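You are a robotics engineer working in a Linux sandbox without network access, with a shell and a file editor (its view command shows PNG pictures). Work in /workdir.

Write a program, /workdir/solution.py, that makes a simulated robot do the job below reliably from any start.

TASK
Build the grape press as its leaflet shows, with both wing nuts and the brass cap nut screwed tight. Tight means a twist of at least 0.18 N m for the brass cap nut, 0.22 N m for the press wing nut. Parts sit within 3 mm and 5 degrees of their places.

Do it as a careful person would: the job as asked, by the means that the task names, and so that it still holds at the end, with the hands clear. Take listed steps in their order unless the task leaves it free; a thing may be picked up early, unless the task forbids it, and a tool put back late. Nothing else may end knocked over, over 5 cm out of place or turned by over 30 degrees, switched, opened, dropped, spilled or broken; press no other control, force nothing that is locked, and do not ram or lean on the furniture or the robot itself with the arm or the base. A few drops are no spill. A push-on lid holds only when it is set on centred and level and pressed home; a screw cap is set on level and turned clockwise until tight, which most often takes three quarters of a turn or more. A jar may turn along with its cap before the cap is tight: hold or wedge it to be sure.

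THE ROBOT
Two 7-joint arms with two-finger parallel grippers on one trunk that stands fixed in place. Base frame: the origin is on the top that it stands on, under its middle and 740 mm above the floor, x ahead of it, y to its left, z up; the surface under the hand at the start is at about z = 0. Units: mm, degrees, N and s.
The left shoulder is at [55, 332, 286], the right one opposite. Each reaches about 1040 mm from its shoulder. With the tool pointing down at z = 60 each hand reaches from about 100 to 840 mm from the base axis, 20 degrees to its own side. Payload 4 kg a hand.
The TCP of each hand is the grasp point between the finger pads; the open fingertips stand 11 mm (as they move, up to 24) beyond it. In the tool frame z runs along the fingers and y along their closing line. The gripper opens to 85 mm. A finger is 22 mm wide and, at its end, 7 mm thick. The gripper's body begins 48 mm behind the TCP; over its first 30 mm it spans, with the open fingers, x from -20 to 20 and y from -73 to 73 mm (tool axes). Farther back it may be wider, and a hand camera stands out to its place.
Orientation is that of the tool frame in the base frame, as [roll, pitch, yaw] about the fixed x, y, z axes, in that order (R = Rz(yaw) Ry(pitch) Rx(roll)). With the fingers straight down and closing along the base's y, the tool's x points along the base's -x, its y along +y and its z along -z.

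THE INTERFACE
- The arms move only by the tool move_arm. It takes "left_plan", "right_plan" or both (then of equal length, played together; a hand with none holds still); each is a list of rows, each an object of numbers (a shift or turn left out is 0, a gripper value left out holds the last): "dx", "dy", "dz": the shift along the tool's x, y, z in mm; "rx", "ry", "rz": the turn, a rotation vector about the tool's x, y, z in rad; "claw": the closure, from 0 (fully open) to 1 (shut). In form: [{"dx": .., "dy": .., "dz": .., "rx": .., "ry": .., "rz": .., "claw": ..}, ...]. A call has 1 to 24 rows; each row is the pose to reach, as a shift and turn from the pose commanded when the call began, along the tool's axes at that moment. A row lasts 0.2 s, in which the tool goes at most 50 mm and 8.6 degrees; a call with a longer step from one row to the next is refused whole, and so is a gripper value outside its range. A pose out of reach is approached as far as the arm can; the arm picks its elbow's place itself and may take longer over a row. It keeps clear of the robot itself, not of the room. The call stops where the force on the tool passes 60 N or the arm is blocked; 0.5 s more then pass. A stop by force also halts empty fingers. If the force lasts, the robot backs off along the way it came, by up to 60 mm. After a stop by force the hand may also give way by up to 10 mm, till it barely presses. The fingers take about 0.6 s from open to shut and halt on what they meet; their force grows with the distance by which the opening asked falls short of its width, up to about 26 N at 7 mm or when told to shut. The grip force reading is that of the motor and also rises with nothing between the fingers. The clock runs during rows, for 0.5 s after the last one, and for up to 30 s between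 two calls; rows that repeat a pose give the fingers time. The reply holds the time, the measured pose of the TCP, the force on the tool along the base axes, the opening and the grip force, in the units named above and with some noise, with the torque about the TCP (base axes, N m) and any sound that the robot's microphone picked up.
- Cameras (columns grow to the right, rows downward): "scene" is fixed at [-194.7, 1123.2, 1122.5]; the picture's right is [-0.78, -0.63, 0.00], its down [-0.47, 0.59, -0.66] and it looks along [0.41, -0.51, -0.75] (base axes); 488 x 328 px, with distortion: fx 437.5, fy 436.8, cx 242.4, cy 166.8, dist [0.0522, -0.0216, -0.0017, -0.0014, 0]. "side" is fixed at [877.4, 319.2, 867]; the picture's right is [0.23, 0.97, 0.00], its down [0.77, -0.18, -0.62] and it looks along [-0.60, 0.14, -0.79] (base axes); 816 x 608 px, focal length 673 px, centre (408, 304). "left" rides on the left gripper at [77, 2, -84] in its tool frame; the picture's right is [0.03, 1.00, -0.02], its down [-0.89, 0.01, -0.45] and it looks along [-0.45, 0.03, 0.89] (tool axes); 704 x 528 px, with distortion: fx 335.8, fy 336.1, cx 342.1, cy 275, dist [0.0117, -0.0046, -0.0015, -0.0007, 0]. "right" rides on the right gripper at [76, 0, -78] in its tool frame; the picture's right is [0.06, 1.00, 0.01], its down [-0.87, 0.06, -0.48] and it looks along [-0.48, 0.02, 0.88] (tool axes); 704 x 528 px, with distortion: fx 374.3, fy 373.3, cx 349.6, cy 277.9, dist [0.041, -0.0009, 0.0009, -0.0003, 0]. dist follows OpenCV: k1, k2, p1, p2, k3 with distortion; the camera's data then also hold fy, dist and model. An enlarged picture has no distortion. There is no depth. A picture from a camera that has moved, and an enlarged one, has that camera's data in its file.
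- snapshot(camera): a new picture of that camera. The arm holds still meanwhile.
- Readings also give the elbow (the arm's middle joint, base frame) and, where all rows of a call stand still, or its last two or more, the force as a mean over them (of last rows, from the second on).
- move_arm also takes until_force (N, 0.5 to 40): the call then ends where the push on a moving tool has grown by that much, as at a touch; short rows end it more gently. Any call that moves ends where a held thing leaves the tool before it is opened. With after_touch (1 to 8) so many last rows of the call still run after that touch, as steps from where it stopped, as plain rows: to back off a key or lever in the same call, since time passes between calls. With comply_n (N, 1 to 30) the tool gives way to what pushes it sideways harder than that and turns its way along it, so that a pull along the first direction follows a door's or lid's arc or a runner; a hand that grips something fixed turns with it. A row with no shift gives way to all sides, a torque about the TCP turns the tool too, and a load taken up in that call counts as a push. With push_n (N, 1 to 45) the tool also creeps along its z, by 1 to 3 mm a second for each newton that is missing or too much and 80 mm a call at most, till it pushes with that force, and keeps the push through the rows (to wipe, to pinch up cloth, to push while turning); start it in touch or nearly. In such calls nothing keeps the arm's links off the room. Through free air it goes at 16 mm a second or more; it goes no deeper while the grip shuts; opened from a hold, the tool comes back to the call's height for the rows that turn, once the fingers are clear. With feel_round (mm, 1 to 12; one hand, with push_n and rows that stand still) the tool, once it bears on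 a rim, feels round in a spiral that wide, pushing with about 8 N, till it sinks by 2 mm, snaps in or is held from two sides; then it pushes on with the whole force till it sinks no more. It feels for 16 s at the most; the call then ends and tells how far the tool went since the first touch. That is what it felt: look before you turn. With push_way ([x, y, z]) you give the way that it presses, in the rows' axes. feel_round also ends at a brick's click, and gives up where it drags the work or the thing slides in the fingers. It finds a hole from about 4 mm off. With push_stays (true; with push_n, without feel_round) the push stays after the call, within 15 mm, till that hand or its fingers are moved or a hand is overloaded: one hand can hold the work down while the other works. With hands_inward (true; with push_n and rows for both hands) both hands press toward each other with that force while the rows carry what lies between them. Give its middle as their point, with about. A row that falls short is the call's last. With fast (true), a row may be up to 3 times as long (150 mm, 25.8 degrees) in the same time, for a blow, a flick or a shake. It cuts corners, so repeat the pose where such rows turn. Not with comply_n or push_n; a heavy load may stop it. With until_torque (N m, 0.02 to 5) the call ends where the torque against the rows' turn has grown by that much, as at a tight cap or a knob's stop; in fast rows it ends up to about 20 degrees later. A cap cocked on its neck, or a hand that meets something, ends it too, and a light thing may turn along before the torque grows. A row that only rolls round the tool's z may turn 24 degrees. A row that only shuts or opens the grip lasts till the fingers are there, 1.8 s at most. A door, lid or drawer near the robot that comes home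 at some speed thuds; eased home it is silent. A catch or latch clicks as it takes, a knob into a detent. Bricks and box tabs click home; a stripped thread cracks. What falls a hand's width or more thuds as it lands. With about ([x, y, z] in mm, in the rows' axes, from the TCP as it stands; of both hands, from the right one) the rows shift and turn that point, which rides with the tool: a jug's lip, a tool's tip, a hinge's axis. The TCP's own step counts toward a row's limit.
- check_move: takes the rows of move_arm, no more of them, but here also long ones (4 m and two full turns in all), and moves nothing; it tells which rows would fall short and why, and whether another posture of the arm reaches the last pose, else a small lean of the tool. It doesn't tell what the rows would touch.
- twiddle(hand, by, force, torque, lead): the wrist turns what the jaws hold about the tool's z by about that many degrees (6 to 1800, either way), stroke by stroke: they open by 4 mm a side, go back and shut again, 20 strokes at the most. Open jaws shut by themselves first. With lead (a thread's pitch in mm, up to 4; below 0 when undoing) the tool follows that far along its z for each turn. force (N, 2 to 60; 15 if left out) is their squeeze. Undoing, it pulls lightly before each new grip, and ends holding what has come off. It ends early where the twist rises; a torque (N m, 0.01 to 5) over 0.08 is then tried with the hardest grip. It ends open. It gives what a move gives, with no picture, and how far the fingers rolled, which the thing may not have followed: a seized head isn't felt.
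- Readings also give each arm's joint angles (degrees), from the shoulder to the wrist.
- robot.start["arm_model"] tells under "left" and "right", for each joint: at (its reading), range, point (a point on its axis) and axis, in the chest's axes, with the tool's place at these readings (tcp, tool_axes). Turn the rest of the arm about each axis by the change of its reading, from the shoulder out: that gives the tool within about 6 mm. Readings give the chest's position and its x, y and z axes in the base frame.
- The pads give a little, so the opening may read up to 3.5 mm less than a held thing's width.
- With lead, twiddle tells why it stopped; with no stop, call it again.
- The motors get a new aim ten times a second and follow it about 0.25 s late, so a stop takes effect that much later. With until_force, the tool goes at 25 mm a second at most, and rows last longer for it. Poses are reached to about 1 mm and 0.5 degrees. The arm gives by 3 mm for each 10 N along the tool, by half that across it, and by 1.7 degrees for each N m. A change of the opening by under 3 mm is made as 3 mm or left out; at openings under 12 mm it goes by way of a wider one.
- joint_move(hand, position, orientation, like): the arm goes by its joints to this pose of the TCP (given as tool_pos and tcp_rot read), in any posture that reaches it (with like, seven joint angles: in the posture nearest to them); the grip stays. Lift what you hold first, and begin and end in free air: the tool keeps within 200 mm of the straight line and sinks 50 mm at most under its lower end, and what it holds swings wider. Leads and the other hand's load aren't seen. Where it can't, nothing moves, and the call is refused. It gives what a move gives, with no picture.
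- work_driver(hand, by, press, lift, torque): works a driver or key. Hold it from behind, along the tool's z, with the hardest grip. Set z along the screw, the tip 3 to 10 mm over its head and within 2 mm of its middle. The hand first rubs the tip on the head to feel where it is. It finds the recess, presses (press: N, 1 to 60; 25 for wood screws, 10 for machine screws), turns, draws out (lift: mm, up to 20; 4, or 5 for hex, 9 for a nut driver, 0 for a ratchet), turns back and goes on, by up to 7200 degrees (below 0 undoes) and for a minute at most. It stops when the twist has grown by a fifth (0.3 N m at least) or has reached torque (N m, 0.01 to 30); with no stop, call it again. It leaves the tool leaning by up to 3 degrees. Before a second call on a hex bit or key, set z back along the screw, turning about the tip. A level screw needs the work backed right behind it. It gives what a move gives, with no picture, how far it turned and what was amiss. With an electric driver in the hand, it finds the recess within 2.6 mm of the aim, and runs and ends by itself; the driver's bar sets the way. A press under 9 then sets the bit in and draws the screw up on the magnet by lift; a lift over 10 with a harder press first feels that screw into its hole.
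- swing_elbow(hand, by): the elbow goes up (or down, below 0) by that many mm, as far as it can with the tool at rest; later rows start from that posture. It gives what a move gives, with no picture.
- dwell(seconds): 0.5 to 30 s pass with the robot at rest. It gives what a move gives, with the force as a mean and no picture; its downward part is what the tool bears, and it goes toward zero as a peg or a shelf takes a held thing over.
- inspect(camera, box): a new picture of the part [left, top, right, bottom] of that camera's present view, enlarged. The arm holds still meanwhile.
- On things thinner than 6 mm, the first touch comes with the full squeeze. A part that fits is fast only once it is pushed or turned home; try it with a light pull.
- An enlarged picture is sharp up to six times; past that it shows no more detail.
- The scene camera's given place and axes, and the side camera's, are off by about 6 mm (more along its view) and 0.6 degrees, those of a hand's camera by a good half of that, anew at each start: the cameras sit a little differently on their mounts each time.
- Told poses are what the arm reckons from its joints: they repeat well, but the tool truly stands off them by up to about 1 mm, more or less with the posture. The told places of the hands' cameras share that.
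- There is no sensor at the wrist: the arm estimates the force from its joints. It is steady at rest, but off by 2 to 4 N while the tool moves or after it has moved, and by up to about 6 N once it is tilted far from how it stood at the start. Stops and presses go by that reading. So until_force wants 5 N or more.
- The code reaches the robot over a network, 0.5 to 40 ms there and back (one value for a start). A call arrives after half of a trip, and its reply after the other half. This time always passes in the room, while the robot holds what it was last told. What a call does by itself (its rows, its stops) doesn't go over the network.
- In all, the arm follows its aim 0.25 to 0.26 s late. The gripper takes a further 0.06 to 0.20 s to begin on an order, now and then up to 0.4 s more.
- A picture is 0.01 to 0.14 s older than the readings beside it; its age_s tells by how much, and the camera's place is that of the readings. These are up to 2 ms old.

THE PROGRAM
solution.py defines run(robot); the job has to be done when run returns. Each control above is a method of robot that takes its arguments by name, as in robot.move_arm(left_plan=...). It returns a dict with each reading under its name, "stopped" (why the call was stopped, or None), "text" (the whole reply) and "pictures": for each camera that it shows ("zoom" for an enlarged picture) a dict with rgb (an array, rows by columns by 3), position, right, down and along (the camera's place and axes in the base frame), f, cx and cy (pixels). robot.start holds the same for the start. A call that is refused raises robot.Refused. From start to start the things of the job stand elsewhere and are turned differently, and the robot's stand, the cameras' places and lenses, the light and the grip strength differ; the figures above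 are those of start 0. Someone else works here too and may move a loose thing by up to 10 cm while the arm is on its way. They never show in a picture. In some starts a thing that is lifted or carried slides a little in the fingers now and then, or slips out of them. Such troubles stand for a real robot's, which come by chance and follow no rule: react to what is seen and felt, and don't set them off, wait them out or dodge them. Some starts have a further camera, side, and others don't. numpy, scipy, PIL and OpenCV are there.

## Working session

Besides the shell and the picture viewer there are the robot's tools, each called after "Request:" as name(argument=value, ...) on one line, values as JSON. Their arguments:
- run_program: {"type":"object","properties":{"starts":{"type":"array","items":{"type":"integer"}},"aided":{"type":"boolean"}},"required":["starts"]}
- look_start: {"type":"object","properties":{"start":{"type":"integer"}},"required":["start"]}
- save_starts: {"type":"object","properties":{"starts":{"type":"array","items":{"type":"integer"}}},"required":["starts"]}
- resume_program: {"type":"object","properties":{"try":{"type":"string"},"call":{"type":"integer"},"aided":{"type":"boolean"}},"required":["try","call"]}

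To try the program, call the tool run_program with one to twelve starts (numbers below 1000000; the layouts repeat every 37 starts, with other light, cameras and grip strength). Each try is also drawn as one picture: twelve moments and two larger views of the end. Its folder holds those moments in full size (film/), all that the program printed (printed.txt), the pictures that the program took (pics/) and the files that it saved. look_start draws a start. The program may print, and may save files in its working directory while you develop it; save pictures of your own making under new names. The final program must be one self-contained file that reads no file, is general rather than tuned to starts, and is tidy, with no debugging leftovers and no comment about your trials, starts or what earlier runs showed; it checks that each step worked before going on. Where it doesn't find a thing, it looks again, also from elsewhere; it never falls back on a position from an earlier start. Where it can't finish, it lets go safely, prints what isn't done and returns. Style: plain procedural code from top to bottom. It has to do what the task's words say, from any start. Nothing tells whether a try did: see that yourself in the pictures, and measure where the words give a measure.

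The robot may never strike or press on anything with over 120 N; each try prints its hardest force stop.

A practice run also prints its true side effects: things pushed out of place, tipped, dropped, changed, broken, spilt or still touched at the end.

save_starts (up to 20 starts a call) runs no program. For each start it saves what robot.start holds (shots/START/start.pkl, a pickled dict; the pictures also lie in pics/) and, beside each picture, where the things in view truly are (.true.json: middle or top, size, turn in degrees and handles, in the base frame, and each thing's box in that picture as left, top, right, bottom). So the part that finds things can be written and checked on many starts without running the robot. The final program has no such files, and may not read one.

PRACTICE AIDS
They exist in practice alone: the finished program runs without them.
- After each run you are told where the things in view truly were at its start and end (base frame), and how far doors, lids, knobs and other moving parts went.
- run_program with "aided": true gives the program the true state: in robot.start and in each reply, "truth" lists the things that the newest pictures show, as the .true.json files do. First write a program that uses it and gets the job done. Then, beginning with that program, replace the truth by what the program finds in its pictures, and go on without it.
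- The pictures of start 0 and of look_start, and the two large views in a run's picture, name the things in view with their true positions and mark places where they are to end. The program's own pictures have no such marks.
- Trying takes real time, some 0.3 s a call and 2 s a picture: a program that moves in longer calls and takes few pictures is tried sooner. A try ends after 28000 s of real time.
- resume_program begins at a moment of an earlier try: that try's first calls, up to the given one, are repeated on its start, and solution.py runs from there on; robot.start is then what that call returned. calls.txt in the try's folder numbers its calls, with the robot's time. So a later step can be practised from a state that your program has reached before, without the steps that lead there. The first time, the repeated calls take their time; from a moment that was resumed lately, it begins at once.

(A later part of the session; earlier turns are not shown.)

Request:
run_program(starts=[171,172,173,174,175,176,177,178,179,180,181,182])

```text
start 171: the program ran to its end; ended at 1902 s after 870 calls; force stops 0; side effects: none; picture: runs/073_start171/film.png
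truly, at the start (base frame, mm): grape press base middle [369.0, -4.0, 99.0], turned -106.0 degrees; strainer disc middle [102.0, -186.0, 9.0], turned 19.0 degrees; oak stave middle [276.0, 298.0, 59.0], turned 65.0 degrees; oak stave middle [300.0, 289.0, 59.0], turned 65.0 degrees; oak stave middle [356.0, 261.0, 59.0], turned -115.0 degrees; oak stave middle [396.0, 243.0, 59.0], turned 65.0 degrees; oak stave middle [436.0, 224.0, 59.0], turned 65.0 degrees; oak stave middle [247.0, 236.0, 59.0], turned 65.0 degrees; oak stave middle [287.0, 217.0, 59.0], turned 65.0 degrees; oak stave middle [327.0, 199.0, 59.0], turned -118.0 degrees; oak stave middle [367.0, 180.0, 59.0], turned 65.0 degrees; oak stave middle [407.0, 162.0, 59.0], turned 65.0 degrees; basket hoop middle [448.0, -264.0, 14.0], turned -105.0 degrees; press crossbar middle [623.0, 184.0, 50.0], turned -33.0 degrees; spindle handle middle [517.0, -147.0, 4.0], turned -50.0 degrees; thick washer middle [229.0, -302.0, 1.0], turned 157.0 degrees
truly, at the end (base frame, mm): grape press base middle [369.0, -4.0, 99.0], turned -106.0 degrees; strainer disc middle [379.0, -7.0, 41.0], turned -177.0 degrees; oak stave middle [396.0, 51.0, 80.0], turned -16.0 degrees; oak stave middle [428.0, 30.0, 80.0], turned -52.0 degrees; oak stave middle [400.0, -64.0, 80.0], turned -160.0 degrees; oak stave middle [359.0, 49.0, 80.0], turned -160.0 degrees; oak stave middle [363.0, -66.0, 80.0], turned 164.0 degrees; oak stave middle [332.0, -45.0, 80.0], turned 128.0 degrees; oak stave middle [319.0, -9.0, 80.0], turned 92.0 degrees; oak stave middle [429.0, -41.0, 80.0], turned -124.0 degrees; oak stave middle [440.0, -5.0, 80.0], turned 92.0 degrees; oak stave middle [329.0, 27.0, 80.0], turned 56.0 degrees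; basket hoop middle [380.0, -8.0, 136.0], turned 73.0 degrees; press crossbar middle [379.0, -8.0, 170.0], turned 74.0 degrees; spindle handle middle [379.0, -7.0, 207.0], turned 74.0 degrees; thick washer middle [408.0, 96.0, 185.0], turned 47.0 degrees

start 172: the program ran to its end; ended at 1608 s after 757 calls; force stops 0; side effects: none; picture: runs/073_start172/film.png
truly, at the start (base frame, mm): grape press base middle [287.0, 20.0, 88.0], turned -164.0 degrees; strainer disc middle [307.0, -254.0, 8.0], turned -179.0 degrees; oak stave middle [475.0, 181.0, 53.0], turned 146.0 degrees; oak stave middle [497.0, 213.0, 53.0], turned 146.0 degrees; oak stave middle [518.0, 246.0, 53.0], turned 147.0 degrees; oak stave middle [540.0, 279.0, 53.0], turned 146.0 degrees; oak stave middle [562.0, 312.0, 53.0], turned 146.0 degrees; oak stave middle [526.0, 147.0, 53.0], turned 146.0 degrees; oak stave middle [548.0, 179.0, 53.0], turned 146.0 degrees; oak stave middle [570.0, 212.0, 53.0], turned 146.0 degrees; oak stave middle [592.0, 245.0, 53.0], turned 146.0 degrees; oak stave middle [613.0, 277.0, 53.0], turned 146.0 degrees; basket hoop middle [464.0, -228.0, 12.0], turned -88.0 degrees; press crossbar middle [247.0, 246.0, 44.0], turned -13.0 degrees; spindle handle middle [469.0, -7.0, 4.0], turned -84.0 degrees; thick washer middle [111.0, -252.0, 1.0], turned 66.0 degrees
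truly, at the end (base frame, mm): grape press base middle [287.0, 20.0, 88.0], turned -164.0 degrees; strainer disc middle [290.0, 11.0, 36.0], turned 127.0 degrees; oak stave middle [259.0, 55.0, 72.0], turned -146.0 degrees; oak stave middle [342.0, 26.0, 72.0], turned -74.0 degrees; oak stave middle [323.0, 54.0, 72.0], turned 142.0 degrees; oak stave middle [291.0, 65.0, 72.0], turned -2.0 degrees; oak stave middle [239.0, 29.0, 72.0], turned 70.0 degrees; oak stave middle [238.0, -4.0, 72.0], turned -74.0 degrees; oak stave middle [288.0, -43.0, 72.0], turned 179.0 degrees; oak stave middle [341.0, -7.0, 72.0], turned 70.0 degrees; oak stave middle [320.0, -33.0, 72.0], turned 34.0 degrees; oak stave middle [257.0, -32.0, 72.0], turned 142.0 degrees; basket hoop middle [290.0, 11.0, 122.0], turned -163.0 degrees; press crossbar middle [290.0, 11.0, 152.0], turned 16.0 degrees; spindle handle middle [290.0, 11.0, 185.0], turned 16.0 degrees; thick washer middle [199.0, -15.0, 165.0], turned 79.0 degrees

start 173: the program ran to its end; ended at 1745 s after 831 calls; force stops 0; side effects: none; picture: runs/073_start173/film.png
truly, at the start (base frame, mm): grape press base middle [368.0, -1.0, 92.0], turned -87.0 degrees; strainer disc middle [182.0, 57.0, 4.0], turned 126.0 degrees; oak stave middle [269.0, 299.0, 54.0], turned -112.0 degrees; oak stave middle [311.0, 286.0, 54.0], turned 72.0 degrees; oak stave middle [352.0, 272.0, 54.0], turned 72.0 degrees; oak stave middle [393.0, 258.0, 54.0], turned 72.0 degrees; oak stave middle [434.0, 245.0, 54.0], turned 72.0 degrees; oak stave middle [248.0, 235.0, 54.0], turned 72.0 degrees; oak stave middle [289.0, 221.0, 54.0], turned 72.0 degrees; oak stave middle [330.0, 207.0, 54.0], turned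 72.0 degrees; oak stave middle [372.0, 194.0, 54.0], turned 72.0 degrees; oak stave middle [413.0, 180.0, 54.0], turned 72.0 degrees; basket hoop middle [448.0, -252.0, 9.0], turned -83.0 degrees; press crossbar middle [606.0, 301.0, 44.0], turned -104.0 degrees; spindle handle middle [496.0, -105.0, -1.0], turned -149.0 degrees; thick washer middle [280.0, -217.0, -4.0], turned -17.0 degrees
truly, at the end (base frame, mm): grape press base middle [368.0, -2.0, 92.0], turned -87.0 degrees; strainer disc middle [379.0, 0.0, 35.0], turned 149.0 degrees; oak stave middle [416.0, -48.0, 74.0], turned -141.0 degrees; oak stave middle [437.0, -18.0, 74.0], turned 75.0 degrees; oak stave middle [435.0, 19.0, 74.0], turned -69.0 degrees; oak stave middle [412.0, 48.0, 74.0], turned -33.0 degrees; oak stave middle [321.0, 15.0, 74.0], turned -105.0 degrees; oak stave middle [376.0, 58.0, 74.0], turned -177.0 degrees; oak stave middle [382.0, -61.0, 74.0], turned 3.0 degrees; oak stave middle [347.0, -51.0, 74.0], turned 146.0 degrees; oak stave middle [323.0, -22.0, 74.0], turned 111.0 degrees; oak stave middle [341.0, 46.0, 74.0], turned -141.0 degrees; basket hoop middle [379.0, -1.0, 130.0], turned 93.0 degrees; press crossbar middle [379.0, -1.0, 163.0], turned 93.0 degrees; spindle handle middle [379.0, -1.0, 199.0], turned -87.0 degrees; thick washer middle [384.0, -107.0, 177.0], turned -71.0 degrees

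start 174: the program ran to its end; ended at 1615 s after 772 calls; force stops 0; side effects: none; picture: runs/073_start174/film.png
truly, at the start (base frame, mm): grape press base middle [184.0, 550.0, 88.0], turned -4.0 degrees; strainer disc middle [-15.0, 514.0, 7.0], turned 114.0 degrees; oak stave middle [-12.0, 756.0, 53.0], turned 122.0 degrees; oak stave middle [22.0, 778.0, 53.0], turned 122.0 degrees; oak stave middle [55.0, 799.0, 53.0], turned 122.0 degrees; oak stave middle [89.0, 820.0, 53.0], turned 122.0 degrees; oak stave middle [123.0, 841.0, 53.0], turned 122.0 degrees; oak stave middle [22.0, 704.0, 53.0], turned 122.0 degrees; oak stave middle [55.0, 725.0, 53.0], turned 122.0 degrees; oak stave middle [89.0, 746.0, 53.0], turned 122.0 degrees; oak stave middle [122.0, 767.0, 53.0], turned 122.0 degrees; oak stave middle [156.0, 789.0, 53.0], turned 125.0 degrees; basket hoop middle [418.0, 380.0, 12.0], turned 3.0 degrees; press crossbar middle [439.0, 867.0, 44.0], turned 149.0 degrees; spindle handle middle [416.0, 514.0, 3.0], turned 65.0 degrees; thick washer middle [270.0, 384.0, 0.0], turned -27.0 degrees
truly, at the end (base frame, mm): grape press base middle [184.0, 550.0, 88.0], turned -4.0 degrees; strainer disc middle [185.0, 561.0, 36.0], turned 100.0 degrees; oak stave middle [165.0, 509.0, 72.0], turned -22.0 degrees; oak stave middle [206.0, 611.0, 72.0], turned 158.0 degrees; oak stave middle [198.0, 507.0, 72.0], turned -166.0 degrees; oak stave middle [130.0, 564.0, 72.0], turned -94.0 degrees; oak stave middle [138.0, 531.0, 72.0], turned -58.0 degrees; oak stave middle [240.0, 557.0, 72.0], turned -94.0 degrees; oak stave middle [144.0, 595.0, 72.0], turned 50.0 degrees; oak stave middle [231.0, 589.0, 72.0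], turned 121.0 degrees; oak stave middle [172.0, 613.0, 72.0], turned -166.0 degrees; oak stave middle [227.0, 525.0, 72.0], turned -130.0 degrees; basket hoop middle [185.0, 561.0, 122.0], turned -4.0 degrees; press crossbar middle [185.0, 560.0, 152.0], turned 176.0 degrees; spindle handle middle [185.0, 560.0, 186.0], turned -4.0 degrees; thick washer middle [282.0, 553.0, 166.0], turned 0.0 degrees

start 175: the program ran to its end; ended at 1742 s after 817 calls; force stops 0; side effects: none; picture: runs/073_start175/film.png
truly, at the start (base frame, mm): grape press base middle [306.0, -44.0, 96.0], turned 21.0 degrees; strainer disc middle [273.0, -366.0, 9.0], turned -162.0 degrees; oak stave middle [99.0, 192.0, 58.0], turned 89.0 degrees; oak stave middle [141.0, 191.0, 58.0], turned 89.0 degrees; oak stave middle [184.0, 190.0, 58.0], turned -89.0 degrees; oak stave middle [226.0, 189.0, 58.0], turned 89.0 degrees; oak stave middle [269.0, 188.0, 58.0], turned 89.0 degrees; oak stave middle [97.0, 125.0, 58.0], turned 89.0 degrees; oak stave middle [140.0, 124.0, 58.0], turned 89.0 degrees; oak stave middle [182.0, 123.0, 58.0], turned 89.0 degrees; oak stave middle [225.0, 122.0, 58.0], turned 85.0 degrees; oak stave middle [267.0, 121.0, 58.0], turned 89.0 degrees; basket hoop middle [420.0, -259.0, 14.0], turned 61.0 degrees; press crossbar middle [493.0, 176.0, 48.0], turned -74.0 degrees; spindle handle middle [445.0, -34.0, 4.0], turned -96.0 degrees; thick washer middle [441.0, -359.0, 1.0], turned -4.0 degrees
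truly, at the end (base frame, mm): grape press base middle [306.0, -45.0, 96.0], turned 21.0 degrees; strainer disc middle [302.0, -35.0, 39.0], turned -117.0 degrees; oak stave middle [334.0, 14.0, 78.0], turned -33.0 degrees; oak stave middle [305.0, -94.0, 78.0], turned 3.0 degrees; oak stave middle [265.0, 10.0, 78.0], turned -141.0 degrees; oak stave middle [359.0, -51.0, 78.0], turned -105.0 degrees; oak stave middle [299.0, 23.0, 78.0], turned -177.0 degrees; oak stave middle [270.0, -84.0, 78.0], turned -34.0 degrees; oak stave middle [358.0, -14.0, 78.0], turned 111.0 degrees; oak stave middle [247.0, -56.0, 78.0], turned -69.0 degrees; oak stave middle [245.0, -19.0, 78.0], turned 74.0 degrees; oak stave middle [339.0, -81.0, 78.0], turned -142.0 degrees; basket hoop middle [303.0, -34.0, 132.0], turned -160.0 degrees; press crossbar middle [302.0, -36.0, 164.0], turned 21.0 degrees; spindle handle middle [302.0, -36.0, 200.0], turned -159.0 degrees; thick washer middle [205.0, -71.0, 179.0], turned -61.0 degrees

start 176: the program ran to its end; ended at 1775 s after 856 calls; force stops 0; side effects: none; picture: runs/073_start176/film.png
truly, at the start (base frame, mm): grape press base middle [332.0, 252.0, 89.0], turned -122.0 degrees; strainer disc middle [237.0, 55.0, 6.0], turned -102.0 degrees; oak stave middle [217.0, 512.0, 53.0], turned 90.0 degrees; oak stave middle [258.0, 512.0, 53.0], turned 90.0 degrees; oak stave middle [298.0, 512.0, 53.0], turned -88.0 degrees; oak stave middle [339.0, 513.0, 53.0], turned 90.0 degrees; oak stave middle [380.0, 513.0, 53.0], turned 90.0 degrees; oak stave middle [217.0, 448.0, 53.0], turned 90.0 degrees; oak stave middle [240.0, 447.0, 53.0], turned 92.0 degrees; oak stave middle [278.0,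 465.0, 53.0], turned 101.0 degrees; oak stave middle [340.0, 448.0, 53.0], turned 90.0 degrees; oak stave middle [381.0, 449.0, 53.0], turned 90.0 degrees; basket hoop middle [453.0, 10.0, 10.0], turned -98.0 degrees; press crossbar middle [575.0, 443.0, 43.0], turned -113.0 degrees; spindle handle middle [546.0, 214.0, 1.0], turned 10.0 degrees; thick washer middle [282.0, -106.0, -2.0], turned 176.0 degrees
truly, at the end (base frame, mm): grape press base middle [331.0, 252.0, 89.0], turned -122.0 degrees; strainer disc middle [340.0, 247.0, 35.0], turned 73.0 degrees; oak stave middle [336.0, 303.0, 72.0], turned -176.0 degrees; oak stave middle [304.0, 290.0, 72.0], turned 40.0 degrees; oak stave middle [285.0, 261.0, 72.0], turned 75.0 degrees; oak stave middle [343.0, 190.0, 72.0], turned -176.0 degrees; oak stave middle [309.0, 199.0, 72.0], turned 147.0 degrees; oak stave middle [370.0, 295.0, 72.0], turned -33.0 degrees; oak stave middle [392.0, 268.0, 72.0], turned 111.0 degrees; oak stave middle [287.0, 226.0, 72.0], turned -68.0 degrees; oak stave middle [395.0, 233.0, 72.0], turned -105.0 degrees; oak stave middle [376.0, 203.0, 72.0], turned -140.0 degrees; basket hoop middle [340.0, 246.0, 124.0], turned -122.0 degrees; press crossbar middle [340.0, 246.0, 155.0], turned -122.0 degrees; spindle handle middle [340.0, 246.0, 190.0], turned 57.0 degrees; thick washer middle [286.0, 163.0, 169.0], turned -178.0 degrees

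start 177: the program ran to its end; ended at 1787 s after 834 calls; force stops 0; side effects: none; picture: runs/073_start177/film.png
truly, at the start (base frame, mm): grape press base middle [279.0, 340.0, 93.0], turned -86.0 degrees; strainer disc middle [219.0, 98.0, 4.0], turned -70.0 degrees; oak stave middle [625.0, 527.0, 54.0], turned -84.0 degrees; oak stave middle [582.0, 522.0, 54.0], turned -84.0 degrees; oak stave middle [538.0, 517.0, 54.0], turned -84.0 degrees; oak stave middle [495.0, 513.0, 54.0], turned -84.0 degrees; oak stave middle [451.0, 508.0, 54.0], turned -84.0 degrees; oak stave middle [618.0, 595.0, 54.0], turned -84.0 degrees; oak stave middle [574.0, 590.0, 54.0], turned -84.0 degrees; oak stave middle [531.0, 585.0, 54.0], turned -84.0 degrees; oak stave middle [487.0, 581.0, 54.0], turned -84.0 degrees; oak stave middle [444.0, 576.0, 54.0], turned -84.0 degrees; basket hoop middle [442.0, 26.0, 9.0], turned -78.0 degrees; press crossbar middle [191.0, 530.0, 44.0], turned 160.0 degrees; spindle handle middle [466.0, 168.0, -1.0], turned 125.0 degrees; thick washer middle [110.0, 24.0, -4.0], turned -174.0 degrees
truly, at the end (base frame, mm): grape press base middle [280.0, 340.0, 93.0], turned -86.0 degrees; strainer disc middle [290.0, 341.0, 36.0], turned -22.0 degrees; oak stave middle [329.0, 295.0, 75.0], turned -140.0 degrees; oak stave middle [347.0, 364.0, 75.0], turned -68.0 degrees; oak stave middle [322.0, 392.0, 75.0], turned -32.0 degrees; oak stave middle [287.0, 401.0, 75.0], turned -176.0 degrees; oak stave middle [234.0, 319.0, 75.0], turned 111.0 degrees; oak stave middle [349.0, 326.0, 75.0], turned 76.0 degrees; oak stave middle [252.0, 387.0, 75.0], turned 40.0 degrees; oak stave middle [258.0, 290.0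, 75.0], turned -32.0 degrees; oak stave middle [294.0, 281.0, 75.0], turned 4.0 degrees; oak stave middle [232.0, 356.0, 75.0], turned 76.0 degrees; basket hoop middle [290.0, 341.0, 131.0], turned 94.0 degrees; press crossbar middle [290.0, 340.0, 164.0], turned 94.0 degrees; spindle handle middle [291.0, 340.0, 201.0], turned 93.0 degrees; thick washer middle [298.0, 236.0, 179.0], turned 129.0 degrees

start 178: the program ran to its end; ended at 1699 s after 780 calls; force stops 0; side effects: none; picture: runs/073_start178/film.png
truly, at the start (base frame, mm): grape press base middle [293.0, 72.0, 90.0], turned 62.0 degrees; strainer disc middle [274.0, -134.0, 10.0], turned -94.0 degrees; oak stave middle [243.0, 317.0, 55.0], turned 70.0 degrees; oak stave middle [280.0, 303.0, 55.0], turned 70.0 degrees; oak stave middle [318.0, 290.0, 55.0], turned 70.0 degrees; oak stave middle [355.0, 277.0, 55.0], turned 70.0 degrees; oak stave middle [392.0, 264.0, 55.0], turned 70.0 degrees; oak stave middle [222.0, 258.0, 55.0], turned 70.0 degrees; oak stave middle [260.0, 245.0, 55.0], turned 70.0 degrees; oak stave middle [297.0, 231.0, 55.0], turned 70.0 degrees; oak stave middle [334.0, 218.0, 55.0], turned 70.0 degrees; oak stave middle [371.0, 205.0, 55.0], turned 70.0 degrees; basket hoop middle [417.0, -201.0, 14.0], turned -99.0 degrees; press crossbar middle [512.0, 254.0, 46.0], turned -90.0 degrees; spindle handle middle [410.0, 35.0, 5.0], turned -108.0 degrees; thick washer middle [160.0, 170.0, 2.0], turned 7.0 degrees
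truly, at the end (base frame, mm): grape press base middle [293.0, 72.0, 90.0], turned 62.0 degrees; strainer disc middle [284.0, 76.0, 38.0], turned 81.0 degrees; oak stave middle [259.0, 28.0, 74.0], turned -28.0 degrees; oak stave middle [334.0, 100.0, 74.0], turned -64.0 degrees; oak stave middle [236.0, 52.0, 74.0], turned -63.0 degrees; oak stave middle [278.0, 130.0, 74.0], turned -172.0 degrees; oak stave middle [247.0, 116.0, 74.0], turned 44.0 degrees; oak stave middle [231.0, 86.0, 74.0], turned 80.0 degrees; oak stave middle [339.0, 67.0, 74.0], turned 80.0 degrees; oak stave middle [323.0, 37.0, 74.0], turned 44.0 degrees; oak stave middle [292.0, 22.0, 74.0], turned 8.0 degrees; oak stave middle [311.0, 124.0, 74.0], turned -28.0 degrees; basket hoop middle [285.0, 76.0, 124.0], turned 61.0 degrees; press crossbar middle [285.0, 76.0, 154.0], turned 62.0 degrees; spindle handle middle [285.0, 76.0, 188.0], turned -118.0 degrees; thick washer middle [330.0, 160.0, 168.0], turned 138.0 degrees

start 179: the program ran to its end; ended at 1682 s after 811 calls; force stops 0; side effects: none; picture: runs/073_start179/film.png
truly, at the start (base frame, mm): grape press base middle [240.0, -62.0, 86.0], turned 1.0 degrees; strainer disc middle [223.0, -322.0, 6.0], turned 4.0 degrees; oak stave middle [518.0, 281.0, 51.0], turned 19.0 degrees; oak stave middle [531.0, 244.0, 51.0], turned 19.0 degrees; oak stave middle [544.0, 206.0, 51.0], turned 19.0 degrees; oak stave middle [556.0, 168.0, 51.0], turned 19.0 degrees; oak stave middle [569.0, 131.0, 51.0], turned 19.0 degrees; oak stave middle [459.0, 261.0, 51.0], turned 19.0 degrees; oak stave middle [472.0, 224.0, 51.0], turned 19.0 degrees; oak stave middle [485.0, 186.0, 51.0], turned 19.0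 degrees; oak stave middle [497.0, 149.0, 51.0], turned -161.0 degrees; oak stave middle [510.0, 111.0, 51.0], turned -163.0 degrees; basket hoop middle [399.0, -327.0, 10.0], turned 64.0 degrees; press crossbar middle [196.0, 127.0, 42.0], turned 5.0 degrees; spindle handle middle [453.0, -5.0, 1.0], turned -141.0 degrees; thick washer middle [511.0, -171.0, -2.0], turned 10.0 degrees
truly, at the end (base frame, mm): grape press base middle [240.0, -62.0, 86.0], turned 1.0 degrees; strainer disc middle [240.0, -53.0, 34.0], turned -66.0 degrees; oak stave middle [222.0, 0.0, 70.0], turned -161.0 degrees; oak stave middle [255.0, 1.0, 70.0], turned 163.0 degrees; oak stave middle [194.0, -20.0, 70.0], turned -125.0 degrees; oak stave middle [284.0, -83.0, 70.0], turned -125.0 degrees; oak stave middle [294.0, -50.0, 70.0], turned 91.0 degrees; oak stave middle [283.0, -18.0, 70.0], turned -53.0 degrees; oak stave middle [257.0, -103.0, 70.0], turned 19.0 degrees; oak stave middle [223.0, -104.0, 70.0], turned -17.0 degrees; oak stave middle [197.0, -85.0, 70.0], turned 127.0 degrees; oak stave middle [184.0, -53.0, 70.0], turned 91.0 degrees; basket hoop middle [240.0, -51.0, 120.0], turned -179.0 degrees; press crossbar middle [240.0, -51.0, 150.0], turned -179.0 degrees; spindle handle middle [240.0, -51.0, 184.0], turned 1.0 degrees; thick washer middle [144.0, -54.0, 164.0], turned -26.0 degrees

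start 180: the program ran to its end; ended at 1676 s after 808 calls; force stops 0; side effects: none; picture: runs/073_start180/film.png
truly, at the start (base frame, mm): grape press base middle [328.0, 49.0, 84.0], turned -102.0 degrees; strainer disc middle [185.0, -215.0, 5.0], turned 64.0 degrees; oak stave middle [247.0, 285.0, 50.0], turned 84.0 degrees; oak stave middle [285.0, 281.0, 50.0], turned 84.0 degrees; oak stave middle [324.0, 278.0, 50.0], turned 84.0 degrees; oak stave middle [363.0, 274.0, 50.0], turned 84.0 degrees; oak stave middle [401.0, 270.0, 50.0], turned 84.0 degrees; oak stave middle [241.0, 224.0, 50.0], turned 84.0 degrees; oak stave middle [279.0, 221.0, 50.0], turned -99.0 degrees; oak stave middle [318.0, 217.0, 50.0], turned -98.0 degrees; oak stave middle [357.0, 213.0, 50.0], turned 84.0 degrees; oak stave middle [395.0, 209.0, 50.0], turned 84.0 degrees; basket hoop middle [427.0, -241.0, 9.0], turned -104.0 degrees; press crossbar middle [535.0, 194.0, 41.0], turned -109.0 degrees; spindle handle middle [459.0, -152.0, 1.0], turned -32.0 degrees; thick washer middle [193.0, -65.0, -2.0], turned 142.0 degrees
truly, at the end (base frame, mm): grape press base middle [328.0, 49.0, 84.0], turned -102.0 degrees; strainer disc middle [337.0, 47.0, 33.0], turned -108.0 degrees; oak stave middle [385.0, 20.0, 68.0], turned 60.0 degrees; oak stave middle [349.0, 100.0, 68.0], turned -12.0 degrees; oak stave middle [378.0, 83.0, 68.0], turned 132.0 degrees; oak stave middle [359.0, -2.0, 68.0], turned 24.0 degrees; oak stave middle [316.0, 96.0, 68.0], turned -156.0 degrees; oak stave middle [298.0, 11.0, 68.0], turned -48.0 degrees; oak stave middle [327.0, -5.0, 68.0], turned 168.0 degrees; oak stave middle [391.0, 53.0, 68.0],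 turned 96.0 degrees; oak stave middle [285.0, 42.0, 68.0], turned -84.0 degrees; oak stave middle [292.0, 74.0, 68.0], turned -120.0 degrees; basket hoop middle [338.0, 48.0, 118.0], turned -102.0 degrees; press crossbar middle [338.0, 46.0, 147.0], turned -102.0 degrees; spindle handle middle [338.0, 46.0, 180.0], turned 78.0 degrees; thick washer middle [318.0, -45.0, 161.0], turned -111.0 degrees

start 181: the program ran to its end; ended at 1616 s after 774 calls; force stops 0; side effects: none; picture: runs/073_start181/film.png
truly, at the start (base frame, mm): grape press base middle [197.0, -22.0, 84.0], turned -56.0 degrees; strainer disc middle [72.0, -196.0, 2.0], turned 72.0 degrees; oak stave middle [504.0, 273.0, 48.0], turned -49.0 degrees; oak stave middle [474.0, 247.0, 48.0], turned -49.0 degrees; oak stave middle [444.0, 221.0, 48.0], turned -46.0 degrees; oak stave middle [413.0, 195.0, 48.0], turned -49.0 degrees; oak stave middle [383.0, 168.0, 48.0], turned 130.0 degrees; oak stave middle [463.0, 321.0, 48.0], turned -49.0 degrees; oak stave middle [433.0, 295.0, 48.0], turned -49.0 degrees; oak stave middle [402.0, 269.0, 48.0], turned -49.0 degrees; oak stave middle [372.0, 243.0, 48.0], turned -49.0 degrees; oak stave middle [341.0, 216.0, 48.0], turned -49.0 degrees; basket hoop middle [452.0, -213.0, 6.0], turned -43.0 degrees; press crossbar middle [179.0, 167.0, 39.0], turned 30.0 degrees; spindle handle middle [329.0, 69.0, -3.0], turned 103.0 degrees; thick washer middle [294.0, -325.0, -6.0], turned 59.0 degrees
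truly, at the end (base frame, mm): grape press base middle [197.0, -22.0, 84.0], turned -56.0 degrees; strainer disc middle [205.0, -16.0, 31.0], turned 7.0 degrees; oak stave middle [153.0, 3.0, 67.0], turned 70.0 degrees; oak stave middle [236.0, -61.0, 67.0], turned 33.0 degrees; oak stave middle [171.0, -60.0, 67.0], turned -38.0 degrees; oak stave middle [203.0, -72.0, 67.0], turned -2.0 degrees; oak stave middle [175.0, 28.0, 67.0], turned 34.0 degrees; oak stave middle [207.0, 39.0, 67.0], turned 178.0 degrees; oak stave middle [240.0, 27.0, 67.0], turned -38.0 degrees; oak stave middle [257.0, -35.0, 67.0], turned 70.0 degrees; oak stave middle [259.0, -1.0, 67.0], turned -74.0 degrees; oak stave middle [152.0, -32.0, 67.0], turned -74.0 degrees; basket hoop middle [205.0, -16.0, 118.0], turned -57.0 degrees; press crossbar middle [205.0, -16.0, 149.0], turned -56.0 degrees; spindle handle middle [205.0, -16.0, 183.0], turned 124.0 degrees; thick washer middle [150.0, 64.0, 163.0], turned -6.0 degrees

start 182: the program ran to its end; ended at 1659 s after 781 calls; force stops 0; side effects: none; picture: runs/073_start182/film.png
truly, at the start (base frame, mm): grape press base middle [326.0, 1.0, 98.0], turned -78.0 degrees; strainer disc middle [276.0, -245.0, 11.0], turned -82.0 degrees; oak stave middle [148.0, 273.0, 60.0], turned 86.0 degrees; oak stave middle [191.0, 270.0, 60.0], turned 86.0 degrees; oak stave middle [234.0, 268.0, 60.0], turned 86.0 degrees; oak stave middle [277.0, 265.0, 60.0], turned 86.0 degrees; oak stave middle [320.0, 262.0, 60.0], turned 86.0 degrees; oak stave middle [144.0, 206.0, 60.0], turned 86.0 degrees; oak stave middle [187.0, 203.0, 60.0], turned -97.0 degrees; oak stave middle [230.0, 200.0, 60.0], turned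 86.0 degrees; oak stave middle [272.0, 198.0, 60.0], turned -94.0 degrees; oak stave middle [315.0, 195.0, 60.0], turned 83.0 degrees; basket hoop middle [454.0, -250.0, 16.0], turned -66.0 degrees; press crossbar middle [580.0, 217.0, 50.0], turned -153.0 degrees; spindle handle middle [506.0, -65.0, 6.0], turned -38.0 degrees; thick washer middle [103.0, -1.0, 3.0], turned 76.0 degrees
truly, at the end (base frame, mm): grape press base middle [326.0, 1.0, 98.0], turned -78.0 degrees; strainer disc middle [338.0, 2.0, 42.0], turned -50.0 degrees; oak stave middle [395.0, -3.0, 81.0], turned 84.0 degrees; oak stave middle [380.0, -37.0, 81.0], turned 48.0 degrees; oak stave middle [285.0, -26.0, 81.0], turned 120.0 degrees; oak stave middle [388.0, 33.0, 81.0], turned -60.0 degrees; oak stave middle [361.0, 57.0, 81.0], turned -24.0 degrees; oak stave middle [349.0, -54.0, 81.0], turned -168.0 degrees; oak stave middle [293.0, 43.0, 81.0], turned -132.0 degrees; oak stave middle [324.0, 61.0, 81.0], turned -168.0 degrees; oak stave middle [313.0, -51.0, 81.0], turned -24.0 degrees; oak stave middle [278.0, 10.0, 81.0], turned -96.0 degrees; basket hoop middle [337.0, 3.0, 135.0], turned -79.0 degrees; press crossbar middle [337.0, 2.0, 168.0], turned 102.0 degrees; spindle handle middle [337.0, 2.0, 204.0], turned -78.0 degrees; thick washer middle [315.0, 105.0, 183.0], turned -13.0 degrees
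```

```bash
cd /workdir; grep -H . runs/073_*/printed.txt | head; ls runs/073_start171 runs/073_start171/film; cat mont.py
```

```text
runs/073_start171:
calls.txt
film
film.png
pics
printed.txt
solution.py

runs/073_start171/film:
00_0s.png
01_49s.png
02_119s.png
03_172s.png
04_275s.png
05_428s.png
06_664s.png
07_870s.png
08_1077s.png
09_1263s.png
10_1565s.png
11_1902s.png
import cv2,sys,numpy as np
def mont(files,out,cols=2,w=None):
    ims=[cv2.imread(f) if isinstance(f,str) else f for f in files]
    if w is None: w=min(ims[0].shape[1],1700//cols)
    h=int(ims[0].shape[0]*w/ims[0].shape[1])
    o=[]
    for f,i in zip(files,ims):
        i=cv2.resize(i,(w,h),interpolation=cv2.INTER_AREA)
        if isinstance(f,str):
            p=f.split('/'); lab=p[-1][:-4] if len(p)<4 else p[1].split('_')[-1]+' '+p[-1][:-4]
            cv2.putText(i,lab,(3,13),0,0.45,(0,255,255),1)
        o.append(i)
    while len(o)%cols: o.append(np.zeros_like(o[0]))
    cv2.imwrite(out,np.vstack([np.hstack(o[i:i+cols]) for i in range(0,len(o),cols)]))
if __name__=='__main__':
    c=sys.argv[1].split('x')
    mont(sys.argv[2:],'tmp/m.png',int(c[0]),int(c[1]) if len(c)>1 else None)
```

View /workdir/runs/073_start171/film.png

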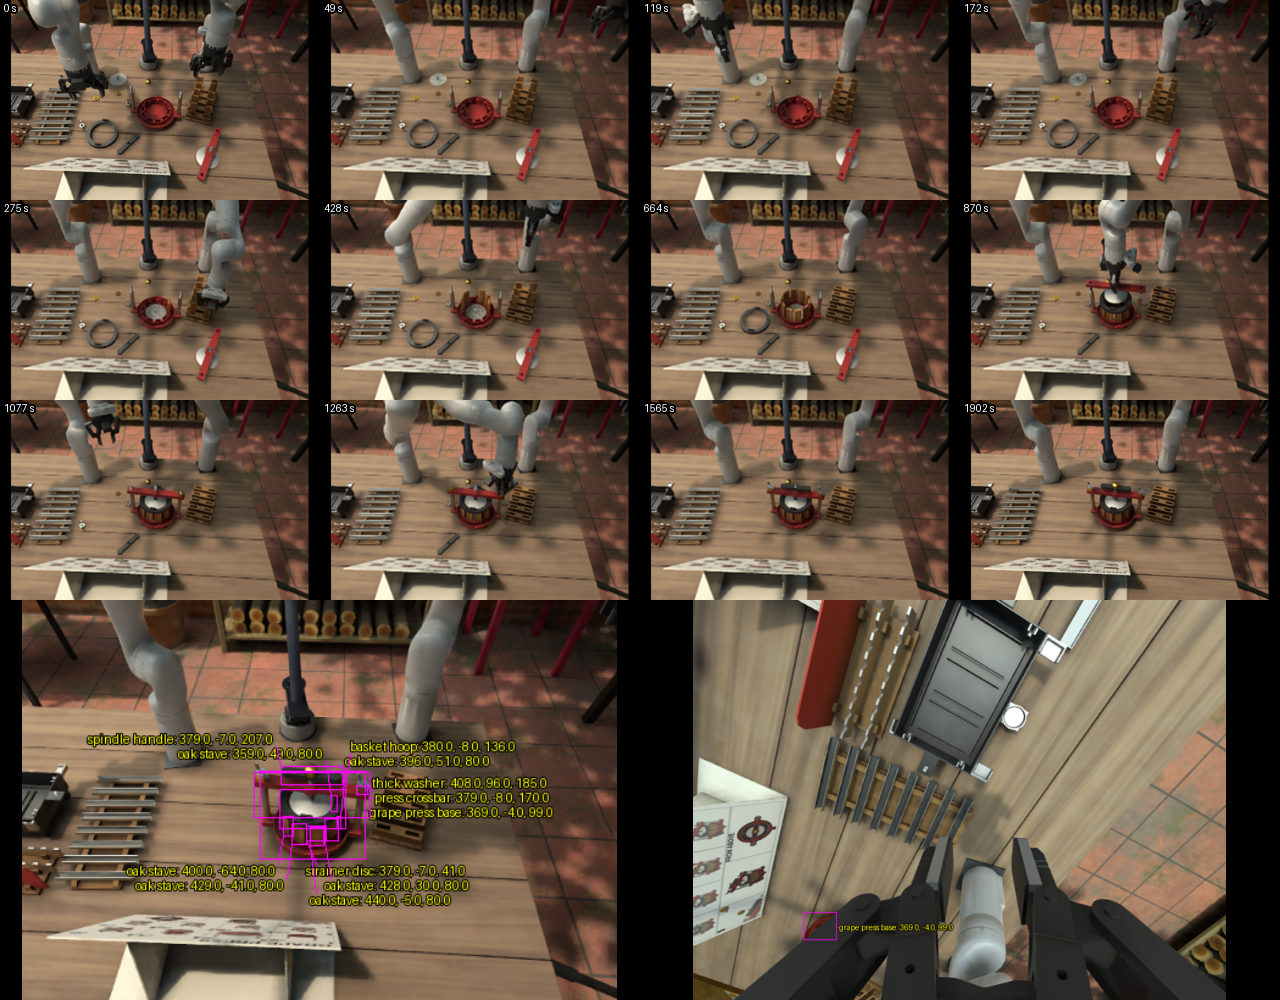

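```bash
cd /workdir; tail -12 runs/073_start171/calls.txt | cut -c1-220; python3 mont.py 4x420 $(for d in runs/073_*; do ls $d/pics/*zoom*.png | sort -V | tail -1; done)
```

```text
859 1875.7 s move_arm
860 1876.4 s move_arm
861 1888.8 s twiddle
862 1889.5 s move_arm
863 1890.2 s move_arm
864 1890.2 s inspect
865 1891.2 s move_arm
866 1892.7 s move_arm
867 1892.7 s inspect
868 1893.6 s move_arm
869 1898.9 s move_arm
870 1901.8 s move_arm
```

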